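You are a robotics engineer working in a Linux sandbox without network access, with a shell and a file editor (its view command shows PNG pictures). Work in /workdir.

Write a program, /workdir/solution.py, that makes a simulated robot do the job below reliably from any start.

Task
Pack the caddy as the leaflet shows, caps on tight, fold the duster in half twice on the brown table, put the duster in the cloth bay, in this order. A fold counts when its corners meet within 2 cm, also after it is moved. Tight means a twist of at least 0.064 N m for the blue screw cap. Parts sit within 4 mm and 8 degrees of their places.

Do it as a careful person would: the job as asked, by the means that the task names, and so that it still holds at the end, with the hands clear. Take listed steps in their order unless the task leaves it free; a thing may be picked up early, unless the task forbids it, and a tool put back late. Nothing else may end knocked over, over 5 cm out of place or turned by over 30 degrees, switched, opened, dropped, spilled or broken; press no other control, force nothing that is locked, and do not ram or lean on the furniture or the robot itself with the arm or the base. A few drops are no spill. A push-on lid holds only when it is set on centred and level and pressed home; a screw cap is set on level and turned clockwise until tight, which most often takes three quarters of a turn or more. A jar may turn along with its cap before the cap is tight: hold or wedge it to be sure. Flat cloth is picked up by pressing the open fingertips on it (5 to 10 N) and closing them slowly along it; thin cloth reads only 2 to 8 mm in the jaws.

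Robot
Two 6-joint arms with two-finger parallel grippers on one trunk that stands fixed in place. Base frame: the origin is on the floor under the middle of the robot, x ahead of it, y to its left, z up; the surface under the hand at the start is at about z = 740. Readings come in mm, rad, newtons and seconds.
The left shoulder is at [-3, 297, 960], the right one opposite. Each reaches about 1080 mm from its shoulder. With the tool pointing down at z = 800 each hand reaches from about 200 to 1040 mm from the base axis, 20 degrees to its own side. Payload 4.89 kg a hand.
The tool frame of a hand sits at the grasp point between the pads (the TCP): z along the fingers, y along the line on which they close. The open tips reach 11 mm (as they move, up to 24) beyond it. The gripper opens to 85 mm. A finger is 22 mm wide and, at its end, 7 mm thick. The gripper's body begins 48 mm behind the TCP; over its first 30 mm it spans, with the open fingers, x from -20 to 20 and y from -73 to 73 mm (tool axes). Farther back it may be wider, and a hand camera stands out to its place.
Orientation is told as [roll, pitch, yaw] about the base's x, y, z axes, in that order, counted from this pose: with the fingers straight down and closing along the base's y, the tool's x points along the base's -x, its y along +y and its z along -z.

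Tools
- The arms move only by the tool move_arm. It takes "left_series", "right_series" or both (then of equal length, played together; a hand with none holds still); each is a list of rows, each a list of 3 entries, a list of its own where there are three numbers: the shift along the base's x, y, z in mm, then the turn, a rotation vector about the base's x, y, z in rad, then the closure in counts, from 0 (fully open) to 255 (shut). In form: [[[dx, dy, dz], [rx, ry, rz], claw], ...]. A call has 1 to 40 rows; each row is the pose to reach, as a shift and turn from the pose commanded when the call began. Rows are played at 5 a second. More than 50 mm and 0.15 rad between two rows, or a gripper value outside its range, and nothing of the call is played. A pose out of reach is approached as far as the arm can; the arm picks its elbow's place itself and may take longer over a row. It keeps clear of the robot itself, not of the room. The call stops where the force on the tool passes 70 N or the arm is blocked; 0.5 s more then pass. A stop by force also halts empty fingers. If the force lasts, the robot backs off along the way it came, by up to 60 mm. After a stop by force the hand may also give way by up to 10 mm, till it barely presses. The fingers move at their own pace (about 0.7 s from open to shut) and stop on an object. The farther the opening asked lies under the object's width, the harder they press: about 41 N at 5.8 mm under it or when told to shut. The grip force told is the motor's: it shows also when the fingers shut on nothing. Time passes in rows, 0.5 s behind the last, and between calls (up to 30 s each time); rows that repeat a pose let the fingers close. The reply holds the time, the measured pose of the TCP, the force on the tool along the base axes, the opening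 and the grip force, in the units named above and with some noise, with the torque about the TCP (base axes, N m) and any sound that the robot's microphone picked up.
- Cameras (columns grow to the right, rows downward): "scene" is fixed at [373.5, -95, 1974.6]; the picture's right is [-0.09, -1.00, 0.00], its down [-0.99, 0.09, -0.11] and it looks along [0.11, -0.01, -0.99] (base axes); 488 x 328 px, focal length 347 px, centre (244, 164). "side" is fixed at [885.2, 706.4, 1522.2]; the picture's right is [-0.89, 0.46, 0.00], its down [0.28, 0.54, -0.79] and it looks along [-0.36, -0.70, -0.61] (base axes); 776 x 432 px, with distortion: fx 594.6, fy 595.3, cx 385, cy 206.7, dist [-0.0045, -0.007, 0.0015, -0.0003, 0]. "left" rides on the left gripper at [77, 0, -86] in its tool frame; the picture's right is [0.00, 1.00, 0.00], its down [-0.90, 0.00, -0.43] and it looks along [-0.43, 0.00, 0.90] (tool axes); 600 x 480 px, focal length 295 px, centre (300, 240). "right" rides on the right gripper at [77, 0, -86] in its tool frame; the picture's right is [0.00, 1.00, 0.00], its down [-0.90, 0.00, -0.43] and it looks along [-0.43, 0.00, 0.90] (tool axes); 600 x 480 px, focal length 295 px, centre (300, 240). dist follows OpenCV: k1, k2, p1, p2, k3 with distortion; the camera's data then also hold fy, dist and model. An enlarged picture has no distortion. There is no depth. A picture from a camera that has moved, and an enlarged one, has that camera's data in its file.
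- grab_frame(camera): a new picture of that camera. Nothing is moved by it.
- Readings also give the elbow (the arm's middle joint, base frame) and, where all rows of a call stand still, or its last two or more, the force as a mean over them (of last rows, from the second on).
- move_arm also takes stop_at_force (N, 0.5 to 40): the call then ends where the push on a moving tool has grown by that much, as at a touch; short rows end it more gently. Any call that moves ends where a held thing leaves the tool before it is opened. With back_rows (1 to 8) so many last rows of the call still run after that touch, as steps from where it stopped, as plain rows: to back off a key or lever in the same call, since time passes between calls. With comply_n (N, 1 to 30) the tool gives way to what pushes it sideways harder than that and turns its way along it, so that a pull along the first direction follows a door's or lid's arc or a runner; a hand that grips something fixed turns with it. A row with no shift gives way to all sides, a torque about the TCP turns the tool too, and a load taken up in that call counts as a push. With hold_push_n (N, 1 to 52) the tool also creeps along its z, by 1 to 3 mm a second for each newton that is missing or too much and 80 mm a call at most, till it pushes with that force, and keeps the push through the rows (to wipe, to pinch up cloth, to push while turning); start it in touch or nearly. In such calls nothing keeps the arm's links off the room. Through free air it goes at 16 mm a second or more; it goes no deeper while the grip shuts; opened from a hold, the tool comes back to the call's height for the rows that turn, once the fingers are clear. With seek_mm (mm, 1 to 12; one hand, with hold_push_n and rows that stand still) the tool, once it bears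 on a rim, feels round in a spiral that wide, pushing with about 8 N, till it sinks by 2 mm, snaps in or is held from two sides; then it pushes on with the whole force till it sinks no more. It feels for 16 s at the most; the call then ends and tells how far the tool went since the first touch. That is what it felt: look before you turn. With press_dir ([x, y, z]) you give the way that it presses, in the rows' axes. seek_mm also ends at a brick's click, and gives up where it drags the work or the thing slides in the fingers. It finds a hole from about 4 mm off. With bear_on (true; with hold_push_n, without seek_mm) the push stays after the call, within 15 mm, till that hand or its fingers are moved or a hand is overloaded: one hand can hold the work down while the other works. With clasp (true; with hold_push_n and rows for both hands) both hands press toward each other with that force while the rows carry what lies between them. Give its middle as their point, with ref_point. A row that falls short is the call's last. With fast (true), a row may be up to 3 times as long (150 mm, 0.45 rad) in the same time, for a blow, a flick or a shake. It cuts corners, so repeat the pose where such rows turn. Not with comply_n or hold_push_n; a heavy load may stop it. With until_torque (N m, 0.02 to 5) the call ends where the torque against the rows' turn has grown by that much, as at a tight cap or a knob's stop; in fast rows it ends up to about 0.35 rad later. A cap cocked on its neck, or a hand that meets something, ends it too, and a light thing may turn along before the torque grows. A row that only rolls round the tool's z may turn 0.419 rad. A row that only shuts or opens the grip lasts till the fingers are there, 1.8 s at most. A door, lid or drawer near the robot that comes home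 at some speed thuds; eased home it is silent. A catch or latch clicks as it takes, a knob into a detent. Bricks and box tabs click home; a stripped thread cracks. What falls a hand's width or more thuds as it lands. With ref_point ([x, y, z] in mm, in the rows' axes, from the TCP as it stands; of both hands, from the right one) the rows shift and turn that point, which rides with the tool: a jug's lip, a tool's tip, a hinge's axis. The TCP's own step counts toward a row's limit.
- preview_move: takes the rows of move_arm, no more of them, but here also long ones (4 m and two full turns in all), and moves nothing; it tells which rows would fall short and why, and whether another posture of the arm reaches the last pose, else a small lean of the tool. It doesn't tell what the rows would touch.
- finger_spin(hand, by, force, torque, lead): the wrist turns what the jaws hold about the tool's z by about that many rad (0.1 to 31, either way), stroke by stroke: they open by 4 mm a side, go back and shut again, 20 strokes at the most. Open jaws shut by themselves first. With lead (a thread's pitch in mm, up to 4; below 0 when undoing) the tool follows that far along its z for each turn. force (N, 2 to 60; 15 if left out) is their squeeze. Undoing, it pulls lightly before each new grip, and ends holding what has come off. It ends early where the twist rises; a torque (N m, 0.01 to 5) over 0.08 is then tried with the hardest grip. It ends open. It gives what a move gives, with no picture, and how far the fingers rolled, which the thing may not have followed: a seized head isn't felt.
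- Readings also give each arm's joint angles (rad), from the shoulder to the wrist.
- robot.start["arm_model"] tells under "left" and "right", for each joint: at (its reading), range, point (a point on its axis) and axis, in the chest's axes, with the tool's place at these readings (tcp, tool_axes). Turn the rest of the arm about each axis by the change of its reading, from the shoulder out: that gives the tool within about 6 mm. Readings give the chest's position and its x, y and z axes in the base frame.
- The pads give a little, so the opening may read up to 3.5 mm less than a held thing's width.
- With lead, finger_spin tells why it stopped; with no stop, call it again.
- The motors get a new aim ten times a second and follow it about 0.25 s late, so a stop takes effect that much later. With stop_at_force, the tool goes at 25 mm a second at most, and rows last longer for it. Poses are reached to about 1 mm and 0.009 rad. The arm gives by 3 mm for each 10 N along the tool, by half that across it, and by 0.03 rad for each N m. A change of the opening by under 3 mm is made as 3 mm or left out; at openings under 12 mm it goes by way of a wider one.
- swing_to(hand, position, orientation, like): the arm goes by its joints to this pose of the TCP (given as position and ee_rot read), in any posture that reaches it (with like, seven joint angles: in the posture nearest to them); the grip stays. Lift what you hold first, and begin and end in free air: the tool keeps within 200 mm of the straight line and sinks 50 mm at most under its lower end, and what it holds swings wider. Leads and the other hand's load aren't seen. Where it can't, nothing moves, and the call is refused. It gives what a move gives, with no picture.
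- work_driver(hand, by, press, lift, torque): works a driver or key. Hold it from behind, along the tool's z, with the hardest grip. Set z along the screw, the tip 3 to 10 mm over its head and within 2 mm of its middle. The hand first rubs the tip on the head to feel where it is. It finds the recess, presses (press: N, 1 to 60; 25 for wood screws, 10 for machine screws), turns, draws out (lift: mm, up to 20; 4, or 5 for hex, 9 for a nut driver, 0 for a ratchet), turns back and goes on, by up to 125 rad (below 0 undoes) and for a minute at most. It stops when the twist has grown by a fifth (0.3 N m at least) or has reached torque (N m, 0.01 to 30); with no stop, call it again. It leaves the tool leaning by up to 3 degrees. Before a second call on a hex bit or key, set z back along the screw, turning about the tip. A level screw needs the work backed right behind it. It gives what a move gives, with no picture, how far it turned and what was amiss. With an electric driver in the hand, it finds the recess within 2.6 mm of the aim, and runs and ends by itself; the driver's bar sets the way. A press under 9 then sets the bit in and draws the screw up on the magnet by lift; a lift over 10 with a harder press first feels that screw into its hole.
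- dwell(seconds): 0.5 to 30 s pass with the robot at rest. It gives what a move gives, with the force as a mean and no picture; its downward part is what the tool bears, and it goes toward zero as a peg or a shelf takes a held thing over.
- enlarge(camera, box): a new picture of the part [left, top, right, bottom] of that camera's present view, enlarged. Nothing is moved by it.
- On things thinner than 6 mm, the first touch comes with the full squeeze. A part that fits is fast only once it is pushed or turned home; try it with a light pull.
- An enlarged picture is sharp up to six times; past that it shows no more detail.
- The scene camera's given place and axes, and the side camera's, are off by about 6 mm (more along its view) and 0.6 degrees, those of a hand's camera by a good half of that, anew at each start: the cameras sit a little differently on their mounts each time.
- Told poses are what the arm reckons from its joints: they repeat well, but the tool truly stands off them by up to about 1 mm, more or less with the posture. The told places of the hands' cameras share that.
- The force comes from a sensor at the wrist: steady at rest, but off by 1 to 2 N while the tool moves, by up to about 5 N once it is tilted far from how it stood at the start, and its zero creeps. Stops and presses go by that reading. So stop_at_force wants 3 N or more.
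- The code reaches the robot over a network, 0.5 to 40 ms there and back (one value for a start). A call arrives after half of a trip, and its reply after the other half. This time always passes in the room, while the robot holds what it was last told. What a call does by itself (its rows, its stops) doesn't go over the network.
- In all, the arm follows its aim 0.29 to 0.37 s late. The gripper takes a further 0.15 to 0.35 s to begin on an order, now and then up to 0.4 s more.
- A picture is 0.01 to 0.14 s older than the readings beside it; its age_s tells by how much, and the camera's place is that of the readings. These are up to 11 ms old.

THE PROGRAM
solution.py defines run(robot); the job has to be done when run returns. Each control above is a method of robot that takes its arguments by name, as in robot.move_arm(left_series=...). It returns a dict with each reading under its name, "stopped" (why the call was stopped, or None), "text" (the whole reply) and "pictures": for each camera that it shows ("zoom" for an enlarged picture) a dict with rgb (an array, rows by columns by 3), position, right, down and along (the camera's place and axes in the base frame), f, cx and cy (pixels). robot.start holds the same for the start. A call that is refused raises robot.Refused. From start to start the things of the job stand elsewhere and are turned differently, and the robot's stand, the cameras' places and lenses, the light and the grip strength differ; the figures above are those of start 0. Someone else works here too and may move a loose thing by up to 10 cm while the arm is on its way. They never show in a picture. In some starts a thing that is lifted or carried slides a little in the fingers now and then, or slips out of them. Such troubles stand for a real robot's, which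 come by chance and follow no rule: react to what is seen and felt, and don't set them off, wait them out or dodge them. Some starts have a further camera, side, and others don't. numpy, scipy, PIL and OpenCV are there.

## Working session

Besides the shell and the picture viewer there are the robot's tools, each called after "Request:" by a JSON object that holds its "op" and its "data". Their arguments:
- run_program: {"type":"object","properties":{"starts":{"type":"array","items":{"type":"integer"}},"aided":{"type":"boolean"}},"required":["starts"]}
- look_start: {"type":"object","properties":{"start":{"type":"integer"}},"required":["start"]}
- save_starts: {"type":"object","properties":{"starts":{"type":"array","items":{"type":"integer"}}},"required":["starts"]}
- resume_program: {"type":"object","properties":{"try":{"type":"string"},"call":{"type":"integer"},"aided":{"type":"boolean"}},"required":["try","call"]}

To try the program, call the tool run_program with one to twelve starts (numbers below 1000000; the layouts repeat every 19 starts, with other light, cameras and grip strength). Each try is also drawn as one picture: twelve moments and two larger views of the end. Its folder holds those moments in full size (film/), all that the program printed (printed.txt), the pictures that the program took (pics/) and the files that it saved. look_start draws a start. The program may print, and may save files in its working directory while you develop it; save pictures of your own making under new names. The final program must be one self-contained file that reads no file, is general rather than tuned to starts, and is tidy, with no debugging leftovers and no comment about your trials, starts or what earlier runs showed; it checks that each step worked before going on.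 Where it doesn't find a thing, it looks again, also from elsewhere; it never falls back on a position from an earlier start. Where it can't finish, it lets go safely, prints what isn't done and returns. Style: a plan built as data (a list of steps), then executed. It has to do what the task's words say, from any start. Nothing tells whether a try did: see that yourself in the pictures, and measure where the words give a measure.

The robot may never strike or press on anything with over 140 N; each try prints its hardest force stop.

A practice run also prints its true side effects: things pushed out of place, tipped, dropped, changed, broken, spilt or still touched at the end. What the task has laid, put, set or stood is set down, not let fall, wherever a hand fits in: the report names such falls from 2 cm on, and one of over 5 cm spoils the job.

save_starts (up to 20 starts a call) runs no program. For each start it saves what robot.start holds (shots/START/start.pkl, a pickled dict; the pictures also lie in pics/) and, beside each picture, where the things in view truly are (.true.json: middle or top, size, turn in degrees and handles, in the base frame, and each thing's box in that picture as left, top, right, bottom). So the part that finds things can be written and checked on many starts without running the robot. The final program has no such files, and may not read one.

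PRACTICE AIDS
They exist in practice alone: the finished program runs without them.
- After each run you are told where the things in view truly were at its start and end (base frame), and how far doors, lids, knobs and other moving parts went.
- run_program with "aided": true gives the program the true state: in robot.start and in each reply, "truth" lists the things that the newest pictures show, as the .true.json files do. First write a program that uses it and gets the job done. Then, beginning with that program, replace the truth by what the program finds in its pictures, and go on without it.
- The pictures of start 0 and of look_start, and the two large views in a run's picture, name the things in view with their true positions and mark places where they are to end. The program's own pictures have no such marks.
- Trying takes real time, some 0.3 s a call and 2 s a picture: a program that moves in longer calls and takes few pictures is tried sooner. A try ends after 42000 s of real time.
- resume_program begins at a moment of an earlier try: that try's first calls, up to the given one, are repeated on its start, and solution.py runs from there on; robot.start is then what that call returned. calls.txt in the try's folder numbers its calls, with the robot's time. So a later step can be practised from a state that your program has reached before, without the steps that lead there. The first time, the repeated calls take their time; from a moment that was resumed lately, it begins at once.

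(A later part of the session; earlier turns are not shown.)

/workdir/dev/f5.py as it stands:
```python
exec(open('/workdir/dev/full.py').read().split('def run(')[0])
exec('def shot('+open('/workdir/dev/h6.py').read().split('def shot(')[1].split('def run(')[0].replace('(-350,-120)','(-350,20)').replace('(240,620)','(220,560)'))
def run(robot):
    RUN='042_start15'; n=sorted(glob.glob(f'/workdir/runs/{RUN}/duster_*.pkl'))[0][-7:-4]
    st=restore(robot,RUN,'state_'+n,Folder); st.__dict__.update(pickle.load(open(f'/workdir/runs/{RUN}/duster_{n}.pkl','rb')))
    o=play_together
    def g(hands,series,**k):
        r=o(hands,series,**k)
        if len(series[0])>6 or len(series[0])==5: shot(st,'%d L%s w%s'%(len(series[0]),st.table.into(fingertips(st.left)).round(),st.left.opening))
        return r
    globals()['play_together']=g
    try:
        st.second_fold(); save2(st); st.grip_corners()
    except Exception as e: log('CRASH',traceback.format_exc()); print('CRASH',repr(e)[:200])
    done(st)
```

```bash
cd /workdir; cat tools/f5.py; echo ------; cat tools/f6.py; echo -----; cat dev/full.py; echo ----; cat mk.sh mk2.sh; ls runs | tail -20
```

```text
import sys,glob,re,numpy as np
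for pre in sys.argv[1:]:
  for r in sorted(glob.glob(f'/workdir/runs/{pre}_*')):
    try: L=open(r+'/log.txt').read().split('\n'); src=open(r+'/solution.py').read()
    except Exception: continue
    m=re.search(r'FIRST_FOLD_SHORT = (\([^)]*\))',src); lay=[l.split('layout')[1] for l in L if '] layout' in l]
    seen=[l for l in L if '## seen' in l]; out=[]; st=0
    def rel(l): return np.array(eval(l.split('rel ')[1].split(' top')[0]))
    f1=[l for l in seen if 300<float(l.split('3d ')[1].split()[0])<345]
    f2=[l for l in seen if float(l.split('3d ')[1].split()[0])<100]
    s=r.split('/')[-1]+(lay[0] if lay else '')+' '+(m.group(1) if m else '')
    if f1: a=rel(f1[0]); s+=' | R %3d,%3d L %3d,%3d'%(a[0][0],a[0][1],*(a[1]-a[2])[:2])
    for l in ([f2[0],f2[-1]] if f2 else []):
        a=rel(l); s+=' | '+' '.join('%3d,%3d'%tuple(x[:2]) for x in a)+' =%s'%l.split('3d ')[1].split()[0]
    print(s)
------
import sys,glob,re,numpy as np
num=lambda s:[float(x) for x in re.findall(r'-?\d+\.?\d*',s)]
rows=[]
for pre in sys.argv[1:]:
  for r in sorted(glob.glob(f'/workdir/runs/{pre}_*')):
    try: L=open(r+'/log.txt').read().split('\n')
    except Exception: continue
    I=[i for i,l in enumerate(L) if '] P down' in l]
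    if not I: continue
    i=I[0]; b=[l for l in L[:i] if '## seen' in l][-1]; a=[l for l in L[i:] if '## seen' in l][0]
    hk=[l for l in L[:i] if '] hook ' in l][-1]; tilt=round(np.degrees(np.arccos(-num(hk.split(' z ')[1])[2])))
    hw=[num(l.split('hooked')[1]) for l in L[:i] if 'hooked' in l][-1]
    def cs(l): v=np.array(num(l.split(' c1 ')[1])[:12]).reshape(4,3); return v[0],v[1:]
    (b1,br),(d1,dr),(a1,ar)=cs(b),cs(L[i]),cs(a); R=np.array(num(L[i].split(' R ')[1])[:3])
    f=lambda v:','.join('%3d'%x for x in v)
    rows.append((tilt,r.split('/')[-1].replace('start','')+' t%d w%.0f,%.0f'%(tilt,*hw)+' c3-c0 '+f((br[1]-br[2])[:2])+' |drag '+f((d1-b1)[:2])+' |R '+f(R[:2])+' |c3-R '+f(dr[1]-R)+' c0-R '+f(dr[2]-R)+' |flop '+f((ar[1]-dr[1])[:2])+' '+f((ar[2]-dr[2])[:2])+' |end '+' '.join(f(x[:2]) for x in ar)))
for t,s in sorted(rows): print(s)
-----
import json,glob,traceback
def corners(): return np.array(TRUE['duster']['own_corners'])
def layout():
    for s in range(19):
        for f in glob.glob(f'/workdir/shots/{s}/pics/*.true.json'):
            d=json.load(open(f))
            for t in (d if isinstance(d,list) else d.get('things',d)):
                if t['name']=='duster' and 'duster' in TRUE and np.abs(np.array(t['own_corners'])-corners()).max()<2.5: return s
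def show(st,tag):
    if 'duster' not in TRUE: return log('##',tag)
    c=corners(); d=c[:,None]-c; D=TRUE['duster']
    log('##',tag,'3d %.0f'%np.linalg.norm(d,axis=-1).max(),'c1',st.table.into(c[1]).round().astype(int).tolist(),'rel',(c[[2,3,0]]-c[1]).round().astype(int).tolist(),'top',int(D['top_z']),'open',D['lies_open'],'w',st.right.opening)
wrap_after(Folder,'find_duster',lambda s,r,*a: show(s,'seen %dx%d'%(norm(r.ahead),norm(r.leftward))))
wrap_after(Folder,'hook_poses',lambda s,r,*a: log('hook',a[0].name,'z',r[0][:,2],'x',r[0][:,0],r[1],s.table.into(r[2][2])))
wrap_after(Folder,'hook',lambda s,r,*a: log('hooked',s.left.opening,s.right.opening))
wrap_after(Folder,'corner_seen',lambda s,r,*a: log('corner_seen',r,'true c1',s.table.into(corners()[1]) if 'duster' in TRUE else ''))
wrap_after(Folder,'pinch',lambda s,r,*a: log('pinched',s.left.opening,s.right.opening))
wrap_after(Folder,'tow',lambda s,r,*a: pk('towed'))
wrap_after(Folder,'measure_table_end',lambda s,r,*a: log('far_end',s.far_end,'front',s.front,'lane',s.lane))
wrap_after(Sheet,'misfit',lambda s,r,*a: log('misfit',float(r)))
ST=[None]
def pk(tag):
    st=ST[0]
    if 'duster' not in TRUE: return log('P',tag,'w',st.left.opening,st.right.opening)
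    st.right.look(); c=st.table.into(corners()); f=lambda p:'(%d,%d,%d)'%tuple(np.round(p))
    log('P',tag,'c1',f(c[1]),'rel',*[f(c[i]-c[1]) for i in(2,3,0)],'3d %.0f'%np.linalg.norm(c[:,None]-c,axis=-1).max(),'R',f(st.table.into(st.right.tips)-c[1]),'w',st.left.opening,st.right.opening,'Fy %.1f'%st.right.force[1],'x',st.left.pose.R[0,0],st.right.pose.R[0,0])
_m=move_upper_fingers
def move_upper_fingers(hands,tips,tools,openings):
    if len(openings[0])==5: pk('down')
    return _m(hands,tips,tools,openings)
def quick(st):
    st.find_caddy(); st.calibrate_camera(); st.wall=-257; st.front=-315
    for n,p in st.parts.items():
        t=TRUE.get(TN[n])
        if t and p.stands: p.pose=Pose(np.r_[t['centre'][:2],740.])
def save2(st):
    save(st,'state_%03d'%NCALL[0]); pickle.dump(dict(duster_at=st.duster_at),open('duster_%03d.pkl'%NCALL[0],'wb'))
def variant(s):
    V=eval(open('/workdir/dev/variant').read()).get(s,{}); log('layout',s,V)
    for k,v in V.items():
        globals()[k]=v
def attempt(st,m,*a):
    if m!='recover': log('=====',[w for w,mm,aa in PLAN if mm==m and aa==a][0])
    try: getattr(st,m)(*a)
    except (Failed,ValueError,st.robot.Refused) as e:
        log('FAILED' if m!='recover' else 'RECOVER FAILED',e,'' if isinstance(e,Failed) else traceback.format_exc()); return e
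    if m!='recover': save2(st)
    if m=='survey': report(st)
def steps(st,plan):
    ST[0]=st; rest=carry_out(st,plan)
    if rest: log('GAVE UP',rest[0][0]); print('GAVE UP',rest[0][0])
    elif 'duster' in TRUE: log('## end',st.bay.into(TRUE['duster']['centre']))
def run(robot):
    st=Folder(Spy(robot)); variant(layout())
    try: steps(st,PLAN)
    except Exception as e: log('CRASH',traceback.format_exc()); print('CRASH',repr(e)[:200])
    finally: done(st)
def inj(tag,hand=None):
    st=ST[0]; hand=hand or st.right
    if 'duster' not in TRUE: return
    hand.look(); c=hand.pose.into(corners()); c[:,2]=finger_reach(hand.opening)-c[:,2]; f=lambda p:'(%d,%d,%d)'%tuple(np.round(p))
    log('J',tag,hand.name,'w',hand.opening,'tool xy,depth c1 c2 c3 c0',*[f(c[i]) for i in(1,2,3,0)],'| table z',st.table.into(corners())[[1,2,3,0],2].round().astype(int).tolist())
_m2=move_upper_fingers
def move_upper_fingers(hands,tips,tools,openings):
    if len(hands)==1: inj('under',hands[0])
    r=_m2(hands,tips,tools,openings)
    if len(hands)==1: inj('shut',hands[0])
    return r
_tg=together
def together(hands,paths,**o):
    r=_tg(hands,paths,**o)
    if len(hands)==1 and len(paths[0])==40 and not o: inj('midtow')
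    return r
wrap_after(Folder,'tow',lambda s,r,*a: inj('towed'))
wrap_after(Packer,'twist_cap',lambda s,r,*a: 'blue screw cap' in TRUE and (s.right.look(),log('CAP',a[1],r,'rel',(TRUE['blue screw cap']['yaw']-TRUE['dropper bottle']['yaw'])%360,'bottle',TRUE['dropper bottle']['yaw'],'tips',s.right.tips[2],'grip',s.right.grip_force)))
----
#!/bin/bash
# dev build: mk.sh <entry>
cd /workdir; cat src/[1-9]*.py dev/hooks.py dev/tr.py dev/resume.py dev/$1.py > solution.py; mkdir -p /tmp/ld; cd /tmp/ld; python -c "import runpy; runpy.run_path('/workdir/solution.py')['run']; print('loads')"
#!/bin/bash
# resume build: mk2.sh run state lo hi [entry]
cd /workdir; echo "$1 $2 $3 $4" > dev/where; cat src/[1-9]*.py dev/hooks.py dev/tr.py dev/resume.py dev/full.py dev/${5:-r1}.py > solution.py; mkdir -p /tmp/ld; cd /tmp/ld; python -c "import runpy; g=runpy.run_path('/workdir/solution.py'); print('loads',[p[0] for p in g['PLAN'][$3:$4]])"
064_start102
064_start105
064_start107
064_start109
065_start109
066_start109
067_start107
068_start107
069_start100
069_start101
069_start107
069_start109
069_start111
069_start112
069_start48
069_start58
069_start59
069_start64
069_start67
069_start73
```

```bash
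cd /workdir; python tools/f5.py 069; python tools/f6.py 069; grep -h "## end" runs/069_*/log.txt
```

```text
069_start100 5 {} (39.5, 60.5) | R  -7,  4 L  -3, -7 |  -1, -5  -1, -4   7,  0 =9 |   3, -8   4,-10   3,-11 =12
069_start101 6 {} (39.5, 60.5) | R  -2,  0 L   1, -9 |   2, -3  -7,  7   4,  3 =19 |   1, -5   3,  3   1, -4 =8
069_start107 12 {} (39.5, 60.5) | R   0,  0 L   3, -7 |   1, -3   2,  7   9,  6 =12 |   0, -2  -1,  8   1,  1 =10
069_start109 14 {} (39.5, 60.5) | R  -2, -1 L   1, -8 |   3, -4  -1,  5   6,  7 =11 |   4, -3  -1,  4  -2,  3 =9
069_start111 16 {} (39.5, 60.5) | R  -5,  2 L  -1, -8 |   3, -4  -5, -2   8,  5 =22 |   7, -4   8, -4   6, -9 =11
069_start112 17 {} (39.5, 60.5) | R  -1,  1 L   3, -7 |  -1, -3  -3,  6   9,  2 =13 |   0, -3   2, 10  13,  0 =15
069_start48 10 {} (39.5, 60.5) | R  -4,  2 L   4, -5 |   0, -5   0, -1   3, -3 =6 |   2, -7   4, -6   1,-14 =14
069_start58 1 {} (39.5, 60.5) | R  -1,  0 L   2, -6 |   1, -3   3,  4   8,  3 =9 |   2, -3   5,  0   4, -8 =9
069_start59 2 {} (39.5, 60.5) | R   0, -1 L   2, -7 |   1, -2   1,  5   6,  5 =9 |   8,  1  11,  6   9, -2 =13
069_start64 7 {} (39.5, 60.5) | R  -3,  2 L   0, -8 |   3, -1  -3,  0   9,  2 =18 |   2, -4   5, -5   5,-10 =12
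069_start67 10 {} (39.5, 60.5) | R  -6,  6 L   2, -5 |   0, -5 -11, -5   0, -5 =17 |   2, -6   5, -9   4,-11 =12
069_start73 16 {} (39.5, 60.5) | R  -2,  0 L   1, -7 |   1, -3  -9,  0   2,  3 =12 |   4, -2  -6, -3   8, -4 =14
069_111 t30 w4,2 c3-c0   7,  1 |drag   1, -1 |R -11, 34 |c3-R  -9,-28, 22 c0-R   5,-23, 19 |flop  15, -8  14, -6 |end   3, -4  -5, -2   8,  5
069_48 t30 w7,3 c3-c0   5,  4 |drag  -6, -1 |R  -7, 33 |c3-R  -6,-25, 20 c0-R   3,-24, 21 |flop  13, -9   7,-12 |end   0, -5   0, -1   3, -3
069_59 t30 w4,2 c3-c0   7,  3 |drag  -6,  2 |R  -3, 35 |c3-R  -7,-23, 18 c0-R   5,-20, 17 |flop  11, -7   4,-10 |end   1, -2   1,  5   6,  5
069_64 t30 w3,2 c3-c0   9,  1 |drag  -3, -3 |R -10, 36 |c3-R -10,-26, 21 c0-R   4,-23, 19 |flop  17,-10  15,-11 |end   3, -1  -3,  0   9,  2
069_67 t30 w3,2 c3-c0   5,  3 |drag   9,  1 |R -22, 30 |c3-R  -6,-25, 20 c0-R   4,-23, 20 |flop  17,-10  18,-12 |end   0, -5 -11, -5   0, -5
069_73 t30 w3,2 c3-c0   6,  3 |drag  -3, -2 |R  -9, 33 |c3-R  -6,-24, 20 c0-R   5,-23, 20 |flop   6, -9   6, -7 |end   1, -3  -9,  0   2,  3
069_100 t40 w3,2 c3-c0   7, -2 |drag   4, -2 |R -18, 31 |c3-R  -6,-24, 20 c0-R   8,-17, 15 |flop  23,-11  17,-14 |end  -1, -5  -1, -4   7,  0
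069_58 t40 w8,3 c3-c0   6,  3 |drag  -4, -3 |R  -2, 33 |c3-R  -6,-23, 19 c0-R   5,-22, 19 |flop  11, -6   5, -8 |end   1, -3   3,  4   8,  3
069_101 t50 w8,2 c3-c0   8,  1 |drag  14, -1 |R -19, 35 |c3-R  -6,-25, 18 c0-R   8,-23, 18 |flop  18, -3  15, -9 |end   2, -3  -7,  7   4,  3
069_107 t50 w3,2 c3-c0   7,  3 |drag  -7, -1 |R  -4, 35 |c3-R  -3,-21, 19 c0-R   9,-21, 20 |flop   9, -7   4, -8 |end   1, -3   2,  7   9,  6
069_109 t50 w3,2 c3-c0   7,  1 |drag   5, -2 |R  -5, 34 |c3-R  -4,-23, 17 c0-R   9,-21, 17 |flop   8, -6   2, -6 |end   3, -4  -1,  5   6,  7
069_112 t50 w3,2 c3-c0   7,  4 |drag  -8,  0 |R  -4, 32 |c3-R  -4,-21, 17 c0-R   7,-22, 19 |flop   5, -5   6, -8 |end  -1, -3  -3,  6   9,  2
[379 902s] ## end [-8.71 -3.62  5.24]
[352 839s] ## end [-8.44 -1.77  4.75]
[353 838s] ## end [-9.49  0.87  6.2 ]
[348 824s] ## end [-5.82  4.68  4.86]
[430 1008s] ## end [-6.22 -0.96  5.25]
[366 878s] ## end [-12.36  -1.75   5.75]
[359 829s] ## end [-5.25 -2.49  5.52]
[405 930s] ## end [-12.95  -6.51   5.14]
[351 811s] ## end [1.3  3.88 5.4 ]
[393 910s] ## end [-3.56 -1.84  5.26]
[355 835s] ## end [-2.52 -0.21  5.41]
[351 834s] ## end [1.89 1.74 5.34]
```

```bash
cd /workdir; cat src/60_packing.py
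```

```text
# ------------------------------------------------------------------------------------- packing

class Lost(Failed):
    """The part is no longer in the jaws."""


class Blocked(Failed):
    """The step cannot be done until something else has been."""


#        of the tool from a part's axis, in degrees
LEANS = sorted({side * lean for side in (1, -1) for lean in (0, 10, 20, 29, 37, 45, 60, 75, 90, 105, 120, 135, 160, 180)}, key=abs)
CAP_LEANS = [lean for lean in LEANS if abs(lean) < 40]  # so that a cap is last taken standing, when its top shows
MOST_LEAN = 50.0      # of the tool from the vertical
BITES = (18.0, 9.0)   # from the fingertips to where the pads bear
PAD_HALF_WIDTH = 11.0
CARRY_HEIGHT = 45.0   # of a part's foot over the table: just clear of the brushes on their rest
HOLLOW = 0.2          # a cap whose inside is this much darker than its rim shows its open end
TIGHT = 0.064         # N m at which the screw cap counts as tight
CAP_TOE = 7.0         # the fingertips grip the screw cap this far above its rim's place when it is home
STROKE_STEP = 0.12
MOST_STROKES = 14
TRIES = 4


def spins(pose):
    """A round part's pose, turned about its own axis in all the ways that keep its y level."""
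    return [Pose(pose.p, pose.R @ turn(EZ * math.radians(a))) for a in range(0, 360, 10 if pose.upward else 180)]


def snap_heard(reply):
    return any(line.startswith("heard") and "snap" in line for line in reply["text"].splitlines())


def lean_of(tool):
    return degrees_between(tool.axis, -EZ)


class Packer(Station):
    """Takes the parts with the right hand and puts them where they belong."""

    def __init__(self, robot):
        super().__init__(robot)
        self.held = None          # name of the part in the jaws
        self.hold = None          # its pose in the tool frame
        self.held_opening = None  # what the opening read when it was gripped
        self.origin = None        # where it was taken from

    # ---- choosing a grip

    def grip(self, part, lean, at, bite, poses):
        """The tool's pose in the part's frame, and how long a line the pads touch.

        The pads bear on the part at height `at`, at most `bite` from their tips: less, where the
        fingers would touch the floor with the part at one of the poses.
        """
        sine, cosine = abs(math.sin(math.radians(lean))), math.cos(math.radians(lean))
        for pose in poses:
            if pose.upward:
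                height = at if pose.upward > 0 else part.shape.height - at
                bite = min(bite, (height - part.toe - PAD_HALF_WIDTH * sine) / max(abs(cosine), 0.01))
            else:
                local = self.caddy.into(pose.out(EZ * at))
                depth = min(13.0, local[2] - CADDY.floor(local) - 1.8)
                bite = min(bite, (depth - PAD_HALF_WIDTH * abs(cosine)) / max(sine, 0.01))
        along = np.arange(-30.0, 30.0)
        touch = ((np.abs(along * sine) < PAD_HALF_WIDTH) & (bite + along * cosine > 0)
                 & (part.shape.radius_at(at + along) > part.width / 2 - 1))
        R = tool_axes(0, lean)
        return Pose(EZ * at - R[:, 2] * (finger_reach(part.width) - bite), R), float(touch.sum())

    def room_above(self, tools, opening, but):
        """The least clearance on the way straight down to each tool pose."""
        rises = (0, 20, 45, 80)
        room = self.clearance(self.right, [tool.raised(r) for tool in tools for r in rises], opening, but)
        return np.where([lean_of(tool) < MOST_LEAN for tool in tools], room.reshape(-1, len(rises)).min(axis=1), -99.0)

    def placement(self, name, hold, goal, near=None):
        """The best tool pose that brings a part, held so, to its goal, and the clearance there."""
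        tools = [pose @ hold.inverse() for pose in spins(goal)]
        room = self.room_above(tools, self.parts[name].release, [name])
        roll = self.right.posture(np.array([t.p for t in tools]), np.array([t.R for t in tools]))[1]
        away = [norm(rotvec(t.R @ near.R.T)) if near else 0.0 for t in tools]
        i = np.argmax(np.minimum(room, ROOMY) + 0.02 * np.minimum(room, 40) - 0.6 * np.array(away) - 0.4 * np.abs(roll))
        return tools[i], room[i]

    def choose_grip(self, name, start, goal, leans=LEANS, least_room=0.0):
        """How to take a part from start so that it can be put at goal: (score, its pose, grip, opening), or None."""
        part, options = self.parts[name], []
        upward, balls = start.upward or goal.upward, gripper_balls(part.width)
        at = part.grip_at if start.upward == goal.upward else max(part.grip_at, 17.0)  # leaning pads bear with a corner
        at = {1: at, -1: part.shape.height - at, 0: min(part.shape.height / 2, REST_MIDDLE)}[upward]
        for lean, bite in itertools.product(leans, BITES):
            grip, touch = self.grip(part, lean, at, bite, (start, goal))
            poses, ends = ([pose for pose in spins(end) if lean_of(pose @ grip) < MOST_LEAN] for end in (start, goal))
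            if not (poses and ends) or touch < 7 or (part.shape.distance(grip.out(balls[:, :3])) - balls[:, 3]).min() < 2.5:
                continue
            target, room_there = self.placement(name, grip.inverse(), goal)
            away = np.array([norm(rotvec((pose @ grip).R @ target.R.T)) for pose in poses])
            for gap in (20, 13, 8) if room_there > least_room else ():
                opening = min(85.0, part.width + gap)
                room = np.minimum(self.room_above([pose @ grip for pose in poses], opening, [name]), room_there)
                score = (np.minimum(room, ROOMY) + 0.02 * np.minimum(room, 40) + 0.2 * gap + 0.15 * min(touch, 25)
                         - 0.04 * (lean_of(target) + lean_of(poses[0] @ grip)) - 0.4 * away + (lean <= 0))
                options += [(score[i], poses[i], grip, opening) for i in np.flatnonzero(room > least_room)]
        return max(options, key=lambda option: option[0], default=None)

    def stopovers(self, name, upward):
        """Free places in the empty cloth bay for a part: standing (1), lying (0) or upside down (-1)."""
        part, bay = self.parts[name], self.caddy @ Pose(CADDY.BAY)
        if upward:
            poses = [bay @ Pose(np.array([x, y, 0.0])) for y in (55, 0) for x in (-45, 15)]
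            poses = poses if upward > 0 else [part.reversed(pose) for pose in poses]
        else:
            back, up = part.shape.height / 2 + 12, EZ * part.width / 2
            poses = [bay @ Pose(up - back * heading(a), frame_along(heading(a))) for a in (-135, 180, 135, 90, -90, -45)]
        return [pose for pose in poses if all(shape.distance(at.into(pose.out(part.shape.rings))).min() > 25
                                              for shape, at in self.things([name]))]

    # ---- taking and carrying

    def notice_moves(self, trusted):
        """Look whether the loose parts are still in their places; find those that are not. Tells whether any moved.

        Those that turn up where they were join the set of trusted ones, which are not doubted again.
        """
        view = self.right.look()
        caddy_moved = not self.caddy_in_place(view, self.things())
        missed = {name: self.parts[name].pose for name in self.gone(view) if name not in trusted}
        if caddy_moved:
            self.find_caddy_again()
        for name in missed:
            self.parts[name].pose = None
        for name, pose in missed.items():
            self.find_again(name)
            if norm(self.parts[name].pose.p - pose.p) < 4:
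                trusted.add(name)
        return caddy_moved or bool(missed)

    def look_closely(self, name):
        """Measure a resting part from near by. Gives its pose and a score.

        A cap that has tumbled looks much alike in all its postures from afar, so they are compared here.
        """
        part, shape = self.parts[name], self.parts[name].shape
        view = self.right.look_at(part.pose.out(shape.rings), 14)
        found = self.refine(name, [view], part.pose, 12)
        if not part.hollow:
            return found
        if found[1] < 0.7 or not found[0].upward:
            spot = self.on_floor(found[0].out(EZ * shape.height / 2))
            starts = [Pose(spot + offset, R) for standing in (True, False) for R, offset in self.postures(part, standing)]
            fits = [self.refine(name, [view], pose, 8) for pose in starts + [part.reversed(starts[0])]]
            best = max(fits, key=lambda f: f[1] * overlap(view, shape, f[0]) ** 4)
            found = found if degrees_between(best[0].axis, found[0].axis) < 8 else best
        pose, score = found
        upright = part.reversed(pose) if pose.upward < 0 else pose
        if pose.upward and (hollowness(view, shape, upright) > HOLLOW) != (pose.upward < 0):
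            pose = part.reversed(pose)
        return pose, score

    def take(self, name, goal, leans=LEANS):
        """Grip a part so that it can be put at goal. Tells whether there was such a grip."""
        hand, part, trusted = self.right, self.parts[name], set()
        for _ in range(TRIES + 1):
            if part.pose is None:
                self.find_again(name)
            choice = self.choose_grip(name, part.pose, goal, leans)
            if choice is None:
                return False
            _, part.pose, grip, opening = choice
            tool = part.pose @ grip
            rise = part.pose.out(part.shape.rings)[:, 2].max() + 18 - tool.out(finger_points(opening))[:, 2].min()
            self.travel(tool.raised(rise), opening, rest=3)
            if self.notice_moves(trusted):
                continue
            pose, score = self.look_closely(name)
            as_thought = norm(pose.p - part.pose.p) < 6 and degrees_between(pose.axis, part.pose.axis) < 12
            part.pose = pose if score > 0.2 else None
            if part.pose is None or not as_thought:
                continue
            tool = pose @ grip
            hand.go(tool.raised(rise - 8), step=12)
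            if hand.creep(tool.p - hand.pose.p, 5.0, 5) or hand.go(tool, rest=1):
                hand.go(tool.raised(rise))
                continue
            hand.set_opening(part.width - part.squeeze, 5)
            if not -part.give < hand.opening - part.width < 2.5:
                hand.set_opening(opening)
                hand.go(tool.raised(rise))
                continue
            self.held, self.held_opening, self.origin, part.pose = name, hand.opening, pose, None
            self.note_hold(hand.pose.inverse() @ pose, 0.0)
            return True
        part.pose = None
        raise Failed(f"the {name} could not be gripped")

    def note_hold(self, hold, play):
        """Keep how the part sits in the jaws, which draw it to their middle but for some play."""
        axis = unit(hold.axis * (1, 0, 1))
        self.hold = Pose(np.clip(hold.p, (-np.inf, -play, -np.inf), (np.inf, play, np.inf)), np.c_[np.cross(EY, axis), EY, axis])

    def look_at_held(self, *more):
        points = (self.right.pose @ self.hold).out(self.parts[self.held].shape.rings)
        return self.right.look_at(np.vstack([points, *more]), 14)

    def look_again_at_hold(self, view):
        """Follow the held part if a picture shows clearly that it has slid down in the fingers, or tipped."""
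        hand, part = self.right, self.parts[self.held]
        pose, across = hand.pose @ self.hold, hand.pose.R[:, 1]
        shape = Squeezed(part.shape, min(1.0, (hand.opening + 0.7) / part.width))
        pads = pose.out(EZ * pose.into(hand.pose.out(EZ * (finger_reach(hand.opening) - 12)))[2])
        #          what the fit has to gain, its freedoms
        guesses = [(0.0, [slide(EZ, 0, 0.3), tip(across, 0, 0.3)]), (0.04, [slide(EZ, 20, 6), tip(across, 0, 0.5)])]
        if part.stands:  # a slender part looks much the same when it tips toward the camera
            guesses.append((0.25, [slide(EZ, 14, 6), tip(across, 12, 4)]))
        fits = [(fit([view], shape, pose, [slide(across, 0, 0.5), *freedoms], self.screens(pose), pads), gain)
                for gain, freedoms in guesses]
        pose, quality = max(fits, key=lambda f: f[0][1] - f[1])[0]
        if quality > 0.4:
            self.note_hold(hand.pose.inverse() @ pose, 1.0)

    def check_hold(self, stopped=None):
        if self.right.opening < self.held_opening - 3.2 or "left the tool" in (stopped or ""):
            raise Lost(f"the {self.held} slipped out of the jaws")
        if stopped:
            raise Failed(f"the hand was stopped with the {self.held}: {stopped}")

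    def carry(self, goal):
        """Bring the held part to a pose."""
        hand, part = self.right, self.parts[self.held]
        tool, room = self.placement(self.held, self.hold, goal, near=hand.pose)
        if room < -3:
            raise Failed(f"there is no room for the hand with the {self.held}")
        load = self.hold.out(part.shape.rings)
        lifts = [self.table_z + CARRY_HEIGHT - pose.out(load)[:, 2].min() for pose in (hand.pose, tool)]
        corners = self.low_stretch(hand.pose.raised(lifts[0]), tool, load) if lifts[0] > 0 > lifts[1] + 20 else []
        start = corners[-1] if corners else hand.pose
        corners += self.route(hand, start, tool, hand.opening, load, max(0.0, min(lifts)))
        self.check_hold(hand.go(*corners, rest=3))

    def low_stretch(self, start, goal, load):
        """The part of the way to a high goal over which an upright load can stay low, so that it cannot fall far."""
        way = (goal.p - start.p) * (1, 1, 0)
        alongs = np.arange(0, norm(way) + 1, 10)
        poses = [start.shifted(unit(way) * along) for along in alongs]
        room = self.clearance(self.right, poses, self.right.opening, load=load)
        free = int(np.argmin(np.r_[room > np.minimum(12, room[0] - 1 + alongs / 20), False]))
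        return [start, poses[free - 4]] if free > 6 and (start @ self.hold).upward else []

    def move_held(self, pose, **options):
        """Take the held part straight to a pose near by, whatever its spin there."""
        now = self.right.pose @ self.hold
        goal = Pose(pose.p, swing(now.axis, pose.axis) @ now.R)
        self.check_hold(self.right.go(goal @ self.hold.inverse(), **options))

    def above(self, goal):
        """How far the held part's foot is above a goal."""
        return float((self.right.pose @ self.hold).p[2] - goal.p[2])

    def let_go(self, pose):
        """Open the jaws, with the part resting at pose, and rise clear of it."""
        hand, part = self.right, self.parts[self.held]
        part.pose, self.held = pose, None
        hand.ease()
        hand.set_opening(part.release, 5)
        top = pose.out(part.shape.rings)[:, 2].max()
        hand.go(hand.pose.raised(top + 18 - hand.pose.out(finger_points(hand.opening))[:, 2].min()), rest=2, step=25)

    def set_down(self, goal):
        """Put the held part down on whatever is under it."""
        self.carry(goal.raised(20))
        self.look_again_at_hold(self.look_at_held())
        self.move_held(goal.raised(12), step=10)
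        self.right.creep(-18 * EZ, 1.5, 3)
        self.let_go(goal)

    def stop_over(self, name, goal, leans):
        """Put a part down where, and the way up that, it is a step nearer to a goal. Tells whether it could."""
        part = self.parts[name]
        last = 1 if part.stands else 0
        for upward in range(last, min(part.pose.upward, last) - 1, -1):
            for stopover in self.stopovers(name, upward):
                if (upward < last or self.choose_grip(name, stopover, goal, leans, 2.0)) and self.take(name, stopover):
                    self.set_down(stopover)
                    return True
        return False

    def take_for(self, name, goal, leans=LEANS):
        """Grip a part for a goal, by way of stopovers if the hand cannot get at it as it is."""
        for _ in range(5):
            if self.take(name, goal, leans):
                return
            if not self.stop_over(name, goal, leans):
                break
        raise Blocked(f"the hand cannot get at the {name}")

    # ---- the steps

    def seat_pose(self, seat):
        x, y, _, _, floor = CADDY.SEATS[seat]
        return self.caddy @ Pose(np.array([x, y, floor]))

    def make_room(self, seats):
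        """Take caps out of corners that the hand could not get into once the containers stand in their seats."""
        caps = [name for name in self.parts if "cap" in name and not self.parts[name].packed]
        loose = {name: self.parts[name].pose for name in seats}
        for name, seat in seats.items():
            self.parts[name].pose = self.seat_pose(seat)
        shut_in = [name for name in caps if not self.choose_grip(name, self.parts[name].pose, self.stopovers(name, 1)[0], LEANS, 5.0)]
        for name, pose in loose.items():
            self.parts[name].pose = pose
        for name in shut_in:
            stopover = self.stopovers(name, 1)[0]
            if self.take(name, stopover):
                self.set_down(stopover)

    def take_aim(self, target):
        """Measure the held part and the caddy near a target in one picture. Gives the picture."""
        view = self.look_at_held(circle(target, 45, 8)[0])
        self.look_again_at_hold(view)
        others = self.things() + [(self.parts[self.held].shape, self.right.pose @ self.hold)]
        pose, quality = fit([view], CADDY, self.caddy, [slide(EX, 5), slide(EY, 5), tip(EZ, 0, 0.1)], others, target)
        if quality > 0.5:
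            self.follow_caddy(pose)
        elif not self.caddy_in_place(self.right.look(), others):
            raise Failed("the caddy has been moved")
        return view

    def lower_onto(self, goal):
        """Bring the held part over a goal and lower it until it touches."""
        self.move_held(goal.raised(self.above(goal)), step=6, rest=1)
        self.right.creep(-EZ * (self.above(goal) + 6), 2.0, 4)
        self.check_hold()

    def seat(self, name, seat):
        """Stand a part in its pocket or socket."""
        hand, part = self.right, self.parts[name]
        depth = CADDY.SEATS[seat][3] - CADDY.SEATS[seat][4]
        if part.pose is not None and norm(part.pose.p - self.seat_pose(seat).p) < 3 and self.confirm(name):
            return
        self.take_for(name, self.seat_pose(seat))
        for miss in (0, 0, 4, -4):  # pictures tell least about the part's distance from the camera
            self.carry(self.seat_pose(seat).raised(depth + 16))
            self.take_aim(self.seat_pose(seat).p + EZ * depth)
            goal = self.seat_pose(seat)
            self.lower_onto(goal.shifted(np.cross(hand.pose.R[:, 1], EZ) * miss))
            if self.above(goal) > depth - 6:
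                hand.push(10, seek_mm=5)
            elif self.above(goal) > 2:
                hand.push(12)
            self.check_hold()
            if self.above(goal) < 11:  # short of the floor by a little only if it has slid in the fingers
                self.let_go(goal)
                if not self.confirm(name):
                    raise Failed(f"the {name} does not sit right")
                return
            hand.ease()
            hand.go(hand.pose.raised(max(5.0, depth + 16 - self.above(goal))), step=12)
        raise Failed(f"the {name} does not go into its place")

    def confirm(self, name):
        """Check that a part sits where it was put: from where the hand is, and if need be from the side."""
        part = self.parts[name]
        freedoms = [slide(EX, 2, 1), slide(EY, 2, 1), slide(EZ, 8, 2)]
        for where in (None, (260, 0, -20), (260, 70, 25)):
            if where:
                self.travel(self.viewpoint(part.pose.out(EZ * part.shape.height / 2), *where))
            view = self.right.look_at(part.pose.out(part.shape.rings), 14)
            others = self.screens(part.pose, name)
            pose, quality = fit([view], part.shape, part.pose, freedoms, others)
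            colour = colour_match([view], part.shape, pose.p[None], pose.R, others)[0][0]
            if quality > 0.35 and colour > 0.25 and norm(pose.p - part.pose.p) < 3.5:
                part.packed = True
                return True
        part.pose, part.packed = None, False
        return False

    def bring_cap(self, name, onto, height, leans):
        """Set a cap on its container, centred and level. Gives the pose that it has when it is home."""
        hand, body = self.right, self.parts[onto]
        if not body.packed:
            raise Blocked(f"the {onto} is not in its pocket")
        self.take_for(name, body.pose.raised(height), leans)
        self.carry(body.pose.raised(body.shape.height + 14))
        view = self.take_aim(body.pose.out(EZ * height))
        others = self.screens(body.pose, onto) + [(self.parts[name].shape, hand.pose @ self.hold)]
        pose, quality = fit([view], body.shape, body.pose, [slide(EX, 2, 0.3), slide(EY, 2, 0.3)], others)
        goal = (pose if quality > 0.5 else body.pose).raised(height)
        self.lower_onto(goal)
        if self.above(goal) > 9.3:
            raise Failed(f"the {name} does not go over the neck")
        return goal

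    def feel_top(self, point):
        """Set the shut fingertips lightly on a cap. Gives how far above a point they touch."""
        hand = self.right
        tips = hand.pose.out(finger_points(0))
        lowest = tips[tips[:, 2] < tips[:, 2].min() + 1.5].mean(axis=0)
        over = hand.pose.shifted(point - lowest)
        hand.go(over.raised(25), opening=0, rest=3, step=15)
        hand.go(over.raised(12), step=12)
        hand.creep(-17 * EZ, 1.2, 3.5)
        return hand.pose.p[2] - over.p[2]

    def press_on(self, point):
        """Press on a cap with the shut fingertips. Tells whether its top is down at a point then."""
        hand = self.right
        proud = self.feel_top(point)
        level = hand.pose.p[2] - proud
        snapped = any(snap_heard(hand.push(force)) for force in (25, 38, 50))
        hand.ease()
        return snapped or -2.5 < hand.pose.p[2] - level < 1.8

    def lift_off(self):
        self.right.go(self.right.pose.raised(30), opening=60, rest=3)

    def push_cap(self, name, onto, height):
        """Set a cap on and press it home."""
        hand = self.right
        goal = self.bring_cap(name, onto, height, CAP_LEANS)
        snapped = snap_heard(hand.reply) or any(snap_heard(hand.push(force)) for force in (10, 21))
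        self.let_go(goal)
        if not snapped:
            snapped = self.press_on(goal.out(EZ * self.parts[name].shape.height))
            self.lift_off()
        if not snapped or not self.confirm(name):
            self.parts[name].pose = None
            raise Failed(f"the {name} is not home")

    def stroke(self, axis, way):
        """Poses that turn the hand about an upright axis (way -1: clockwise) as far as the wrist and the room allow."""
        hand = self.right
        poses = [hand.pose.turned(turn(EZ * way * STROKE_STEP * i), axis) for i in range(1, 45)]
        free = self.clearance(hand, poses, self.parts[self.held].width + 9, [self.held, "dropper bottle"]) > 1
        return poses[:max(int(np.argmin(np.r_[free, False])) - 3, 0)]

    def regrip_cap(self, goal):
        """Let go of the screw cap, turn back, and grip it again, well above the bottle's shoulder."""
        hand, cap = self.right, self.parts[self.held]
        hand.ease()
        hand.set_opening(cap.width + 9)
        hand.go(Pose(goal.p + EZ * (CAP_TOE + finger_reach(cap.width)), hand.pose.R), step=6)
        hand.follow(self.stroke(goal.p, 1))
        hand.set_opening(0, 5)
        self.check_hold()

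    def twist_cap(self, poses, torque):
        """Turn the cap through the poses. Tells whether the twist has reached a torque.

        The push keeps the bottle from turning along, yet lets the fingers keep their hold on the cap.
        """
        hand = self.right
        push = float(np.clip(0.45 * hand.grip_force, 8, 16))
        hand.push(push, 3)
        return "torque" in (hand.follow(poses, hold_push_n=push, until_torque=torque) or "")

    def tighten(self, goal):
        """Turn on slowly, as far as the bottle's own hold allows. Tells whether the twist is well over TIGHT then."""
        hand = self.right
        for torque in (3 * TIGHT, 1.5 * TIGHT):
            self.regrip_cap(goal)
            if self.twist_cap([hand.pose.turned(turn(-EZ * 0.04 * i), goal.p) for i in range(1, 16)], torque):
                return hand.tips[2] > goal.p[2]  # any lower, and they may have borne on the bottle
        return False

    def screw_cap(self, name, onto, height):
        """Screw a cap on until it is tight, and feel that it is home."""
        hand, cap = self.right, self.parts[name]
        if cap.packed:  # it sits on the bottle already
            goal = cap.pose
            self.travel(self.placement(name, self.hold, goal)[0].raised(cap.shape.height + 20), cap.width + 9)
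            self.held = name
            self.regrip_cap(goal)
        else:
            goal = self.bring_cap(name, onto, height, (0,))
        try:
            for _ in range(MOST_STROKES):
                tight = self.twist_cap(self.stroke(goal.p, -1), 1.2 * TIGHT) and self.tighten(goal)
                if tight:
                    break
                self.regrip_cap(goal)
        finally:
            self.let_go(goal)
            cap.packed = True
        proud = self.feel_top(goal.out(EZ * cap.shape.height))
        self.lift_off()
        if not tight or proud > 2 or not self.confirm(name):
            raise Failed(f"the {name} is not home and tight")

    def recover(self):
        """After a step has gone wrong: put down what is still held, and get the hand out of the way."""
        hand = self.right
        hand.ease()
        if self.held:
            part, name = self.parts[self.held], self.held
            try:
                self.check_hold()
                hand.go(hand.pose.raised(25), step=12)
                self.set_down(self.origin)
            except Failed:
                self.held, self.parts[name].pose = None, None
                hand.set_opening(part.release)
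        hand.go(hand.pose.raised(max(0.0, self.table_z + 190 - hand.pose.p[2])), step=20)
        if not self.caddy_in_place(self.look_from(*CADDY_VIEWS[0]), self.things()):
            self.find_caddy_again()
```

```bash
cd /workdir; for s in 111 101 64 67; do echo == $s; grep -E "## seen|P down|corner_seen|J |P towed|## end" runs/069_start$s/log.txt | tail -16 | cut -c1-210; done
```

```text
== 111
[371 867s] J shut right w 2.40 tool xy,depth c1 c2 c3 c0 (309,16,6) (311,16,12) (5,0,35) (-2,0,29) | table z [1, 6, 33, 28]
[377 886s] J under left w 84.80 tool xy,depth c1 c2 c3 c0 (309,64,-61) (311,69,-58) (5,82,-35) (-2,77,-38) | table z [1, 6, 33, 28]
[379 889s] J shut left w 4.00 tool xy,depth c1 c2 c3 c0 (308,100,-62) (310,106,-59) (5,119,-35) (-2,115,-38) | table z [1, 6, 33, 28]
[381 894s] corner_seen [-10.01   3.48   0.  ] true c1 [-22.74 343.14   1.25]
[384 899s] P down c1 (-14,341,1) rel (3,-4,2) (-20,6,34) (-6,11,31) 3d 41 R (-11,34,12) w 3.60 2.40 Fy -1.2 x -1.00 -1.00
[390 914s] ## seen 161x169 3d 22 c1 [-14, 341, 1] rel [[3, -4, 2], [-5, -2, 21], [8, 5, 14]] top 766 open 0.26 w 84.80
[392 916s] ## seen 161x169 3d 22 c1 [-14, 341, 1] rel [[3, -4, 2], [-5, -2, 21], [8, 5, 14]] top 766 open 0.26 w 84.80
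[404 950s] ## seen 168x163 3d 12 c1 [-330, 378, -3] rel [[-4, -4, 2], [7, -7, 6], [1, -10, 7]] top 766 open 0.27 w 84.40
[413 968s] ## seen 168x162 3d 12 c1 [-334, 380, -5] rel [[-4, -4, 1], [6, -8, 6], [-2, -9, 4]] top 766 open 0.27 w 84.80
[418 979s] J under right w 84.80 tool xy,depth c1 c2 c3 c0 (0,-39,22) (1,-37,30) (-3,-41,36) (4,-37,40) | table z [22, 30, 33, 39]
[420 981s] J shut right w 4.40 tool xy,depth c1 c2 c3 c0 (-1,-1,22) (2,-2,32) (-2,-1,37) (5,1,40) | table z [23, 31, 36, 40]
[422 990s] J midtow right w 4.00 tool xy,depth c1 c2 c3 c0 (-2,-1,22) (1,-1,31) (-3,-1,37) (7,1,39) | table z [89, 98, 104, 106]
[424 996s] P towed c1 (38,11,43) rel (-1,-3,9) (-2,1,15) (-3,-8,17) 3d 19 R (-2,-2,-23) w 85.20 4.00 Fy -0.4 x -1.00 0.01
[425 996s] J towed right w 4.00 tool xy,depth c1 c2 c3 c0 (-2,-2,23) (1,-1,32) (-3,0,38) (6,1,40) | table z [43, 52, 58, 60]
[430 1008s] ## seen 158x168 3d 11 c1 [72, 12, 7] rel [[7, -4, 0], [8, -4, 2], [6, -9, 2]] top 772 open 0.27 w 85.20
[430 1008s] ## end [-6.22 -0.96  5.25]
== 101
[301 713s] J under right w 49.80 tool xy,depth c1 c2 c3 c0 (315,2,-28) (316,-5,-21) (6,19,27) (-2,22,27) | table z [1, 12, 23, 21]
[303 715s] J shut right w 2.30 tool xy,depth c1 c2 c3 c0 (312,-21,-31) (314,-28,-22) (7,-1,29) (0,1,30) | table z [1, 12, 23, 22]
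[309 734s] J under left w 49.00 tool xy,depth c1 c2 c3 c0 (287,88,-139) (288,98,-133) (-20,74,-85) (-26,73,-84) | table z [1, 12, 23, 22]
[311 737s] J shut left w 8.40 tool xy,depth c1 c2 c3 c0 (289,110,-134) (289,119,-129) (-18,95,-84) (-25,94,-83) | table z [1, 12, 22, 22]
[313 742s] corner_seen [-8.01  2.98  0.  ] true c1 [-14.28 341.7    0.75]
[316 748s] P down c1 (2,339,1) rel (1,-3,2) (-25,10,31) (-11,12,31) 3d 41 R (-19,35,13) w 2.70 2.30 Fy 3.6 x -0.99 -0.99
[322 764s] ## seen 156x168 3d 19 c1 [2, 339, 1] rel [[2, -3, 2], [-7, 7, 15], [4, 3, 7]] top 771 open 0.26 w 84.70
[324 765s] ## seen 156x168 3d 19 c1 [2, 339, 1] rel [[2, -3, 2], [-7, 7, 15], [4, 3, 7]] top 771 open 0.26 w 84.70
[335 797s] ## seen 166x159 3d 14 c1 [-333, 376, -2] rel [[-4, -1, 2], [8, -8, 4], [3, -11, 4]] top 771 open 0.26 w 84.70
[340 809s] J under right w 50.20 tool xy,depth c1 c2 c3 c0 (1,-23,23) (3,-22,27) (-8,-24,32) (-2,-23,37) | table z [17, 21, 22, 26]
[342 812s] J shut right w 4.60 tool xy,depth c1 c2 c3 c0 (-2,-2,23) (1,-1,28) (-11,0,35) (-7,0,41) | table z [19, 23, 28, 32]
[344 820s] J midtow right w 4.20 tool xy,depth c1 c2 c3 c0 (-2,-1,24) (1,-1,28) (-11,0,35) (-3,1,39) | table z [92, 96, 103, 107]
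[346 826s] P towed c1 (38,12,45) rel (-1,-3,5) (-1,9,11) (-2,1,15) 3d 15 R (-1,-2,-24) w 84.70 4.20 Fy 1.2 x -1.00 0.01
[347 826s] J towed right w 4.20 tool xy,depth c1 c2 c3 c0 (-2,-1,24) (1,0,29) (-11,-1,35) (-3,1,39) | table z [45, 50, 56, 60]
[352 839s] ## seen 158x164 3d 8 c1 [75, 10, 7] rel [[1, -5, 2], [3, 3, 2], [1, -4, 3]] top 776 open 0.27 w 85.10
[352 839s] ## end [-8.44 -1.77  4.75]
== 64
[334 770s] J shut right w 2.30 tool xy,depth c1 c2 c3 c0 (307,14,8) (308,14,13) (6,0,33) (-1,0,30) | table z [1, 6, 31, 28]
[340 789s] J under left w 84.80 tool xy,depth c1 c2 c3 c0 (306,62,-62) (307,66,-59) (5,78,-35) (-2,76,-37) | table z [1, 6, 31, 28]
[342 792s] J shut left w 3.10 tool xy,depth c1 c2 c3 c0 (304,100,-62) (306,104,-59) (5,116,-36) (-2,114,-38) | table z [1, 6, 31, 28]
[344 797s] corner_seen [-13.5    2.47   0.  ] true c1 [-26.27 293.79   1.26]
[347 802s] P down c1 (-16,290,1) rel (3,-1,2) (-20,10,33) (-6,13,31) 3d 40 R (-10,36,12) w 3.60 2.30 Fy 4.6 x -1.00 -1.00
[353 817s] ## seen 161x167 3d 18 c1 [-16, 290, 1] rel [[3, -1, 4], [-3, 0, 18], [9, 2, 12]] top 765 open 0.27 w 85.30
[355 819s] ## seen 161x167 3d 18 c1 [-16, 290, 1] rel [[3, -1, 4], [-3, 0, 18], [9, 2, 12]] top 765 open 0.27 w 85.30
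[367 851s] ## seen 165x162 3d 13 c1 [-331, 330, -4] rel [[-2, -3, 3], [7, -9, 6], [-1, -11, 6]] top 765 open 0.27 w 85.30
[376 870s] ## seen 165x162 3d 11 c1 [-335, 332, -7] rel [[-2, -3, 2], [3, -9, 6], [-3, -10, 4]] top 765 open 0.26 w 85.30
[381 880s] J under right w 85.30 tool xy,depth c1 c2 c3 c0 (3,-39,25) (3,-37,32) (-1,-41,38) (5,-38,44) | table z [25, 32, 35, 41]
[383 883s] J shut right w 4.40 tool xy,depth c1 c2 c3 c0 (3,-2,23) (4,-1,30) (1,0,37) (8,1,41) | table z [24, 31, 37, 41]
[385 892s] J midtow right w 3.90 tool xy,depth c1 c2 c3 c0 (2,-1,24) (4,-1,30) (1,0,38) (10,1,41) | table z [90, 96, 104, 107]
[387 897s] P towed c1 (37,8,44) rel (-1,-2,7) (-1,1,14) (-2,-8,17) 3d 19 R (-2,2,-24) w 85.30 3.90 Fy 1.4 x -1.00 0.01
[388 897s] J towed right w 3.90 tool xy,depth c1 c2 c3 c0 (2,-1,24) (4,0,31) (1,0,38) (10,1,41) | table z [44, 51, 58, 61]
[393 910s] ## seen 159x165 3d 12 c1 [74, 10, 7] rel [[2, -4, 1], [5, -5, 3], [5, -10, 4]] top 771 open 0.27 w 84.80
[393 910s] ## end [-3.56 -1.84  5.26]
== 67
[304 710s] J under right w 85.10 tool xy,depth c1 c2 c3 c0 (317,59,8) (311,62,16) (3,37,31) (-2,37,31) | table z [1, 6, 30, 30]
[306 713s] J shut right w 2.30 tool xy,depth c1 c2 c3 c0 (310,17,9) (307,19,17) (3,-1,32) (0,1,30) | table z [1, 7, 31, 29]
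[312 732s] J under left w 84.70 tool xy,depth c1 c2 c3 c0 (309,66,-65) (306,75,-63) (2,78,-36) (-1,78,-38) | table z [1, 7, 31, 29]
[314 735s] J shut left w 3.40 tool xy,depth c1 c2 c3 c0 (308,103,-63) (306,110,-60) (3,116,-37) (0,116,-39) | table z [1, 7, 31, 29]
[316 740s] corner_seen [-11.    5.5   0. ] true c1 [-22.59 369.43   1.41]
[319 745s] P down c1 (-4,369,1) rel (-1,-7,2) (-28,5,32) (-18,7,32) 3d 43 R (-22,30,12) w 3.40 2.30 Fy 4.7 x -1.00 -1.00
[325 760s] ## seen 158x169 3d 17 c1 [-4, 369, 1] rel [[0, -5, 2], [-11, -5, 12], [0, -5, 5]] top 765 open 0.26 w 85.10
[327 762s] ## seen 158x169 3d 17 c1 [-4, 369, 1] rel [[0, -5, 2], [-11, -5, 12], [0, -5, 5]] top 765 open 0.26 w 85.10
[338 795s] ## seen 168x162 3d 7 c1 [-332, 402, -3] rel [[-5, 1, 0], [-3, -4, 1], [-4, -5, 2]] top 765 open 0.26 w 85.10
[343 806s] J under right w 85.10 tool xy,depth c1 c2 c3 c0 (-2,-39,27) (2,-37,31) (1,-39,39) (4,-38,42) | table z [26, 31, 37, 40]
[345 808s] J shut right w 4.90 tool xy,depth c1 c2 c3 c0 (-2,-2,25) (3,0,29) (2,1,39) (5,1,42) | table z [26, 30, 39, 42]
[347 817s] J midtow right w 4.20 tool xy,depth c1 c2 c3 c0 (-3,-2,27) (3,-1,30) (3,0,39) (7,1,42) | table z [93, 96, 105, 108]
[349 823s] P towed c1 (37,12,46) rel (-1,-6,3) (-1,-5,12) (-2,-9,15) 3d 18 R (-2,-3,-26) w 85.10 4.20 Fy 0.6 x -1.00 0.01
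[350 823s] J towed right w 4.20 tool xy,depth c1 c2 c3 c0 (-3,-2,26) (3,-1,29) (2,-1,38) (6,0,41) | table z [46, 49, 58, 61]
[355 835s] ## seen 158x168 3d 12 c1 [75, 12, 7] rel [[2, -6, 1], [5, -9, 2], [4, -11, 4]] top 770 open 0.27 w 84.40
[355 835s] ## end [-2.52 -0.21  5.41]
```

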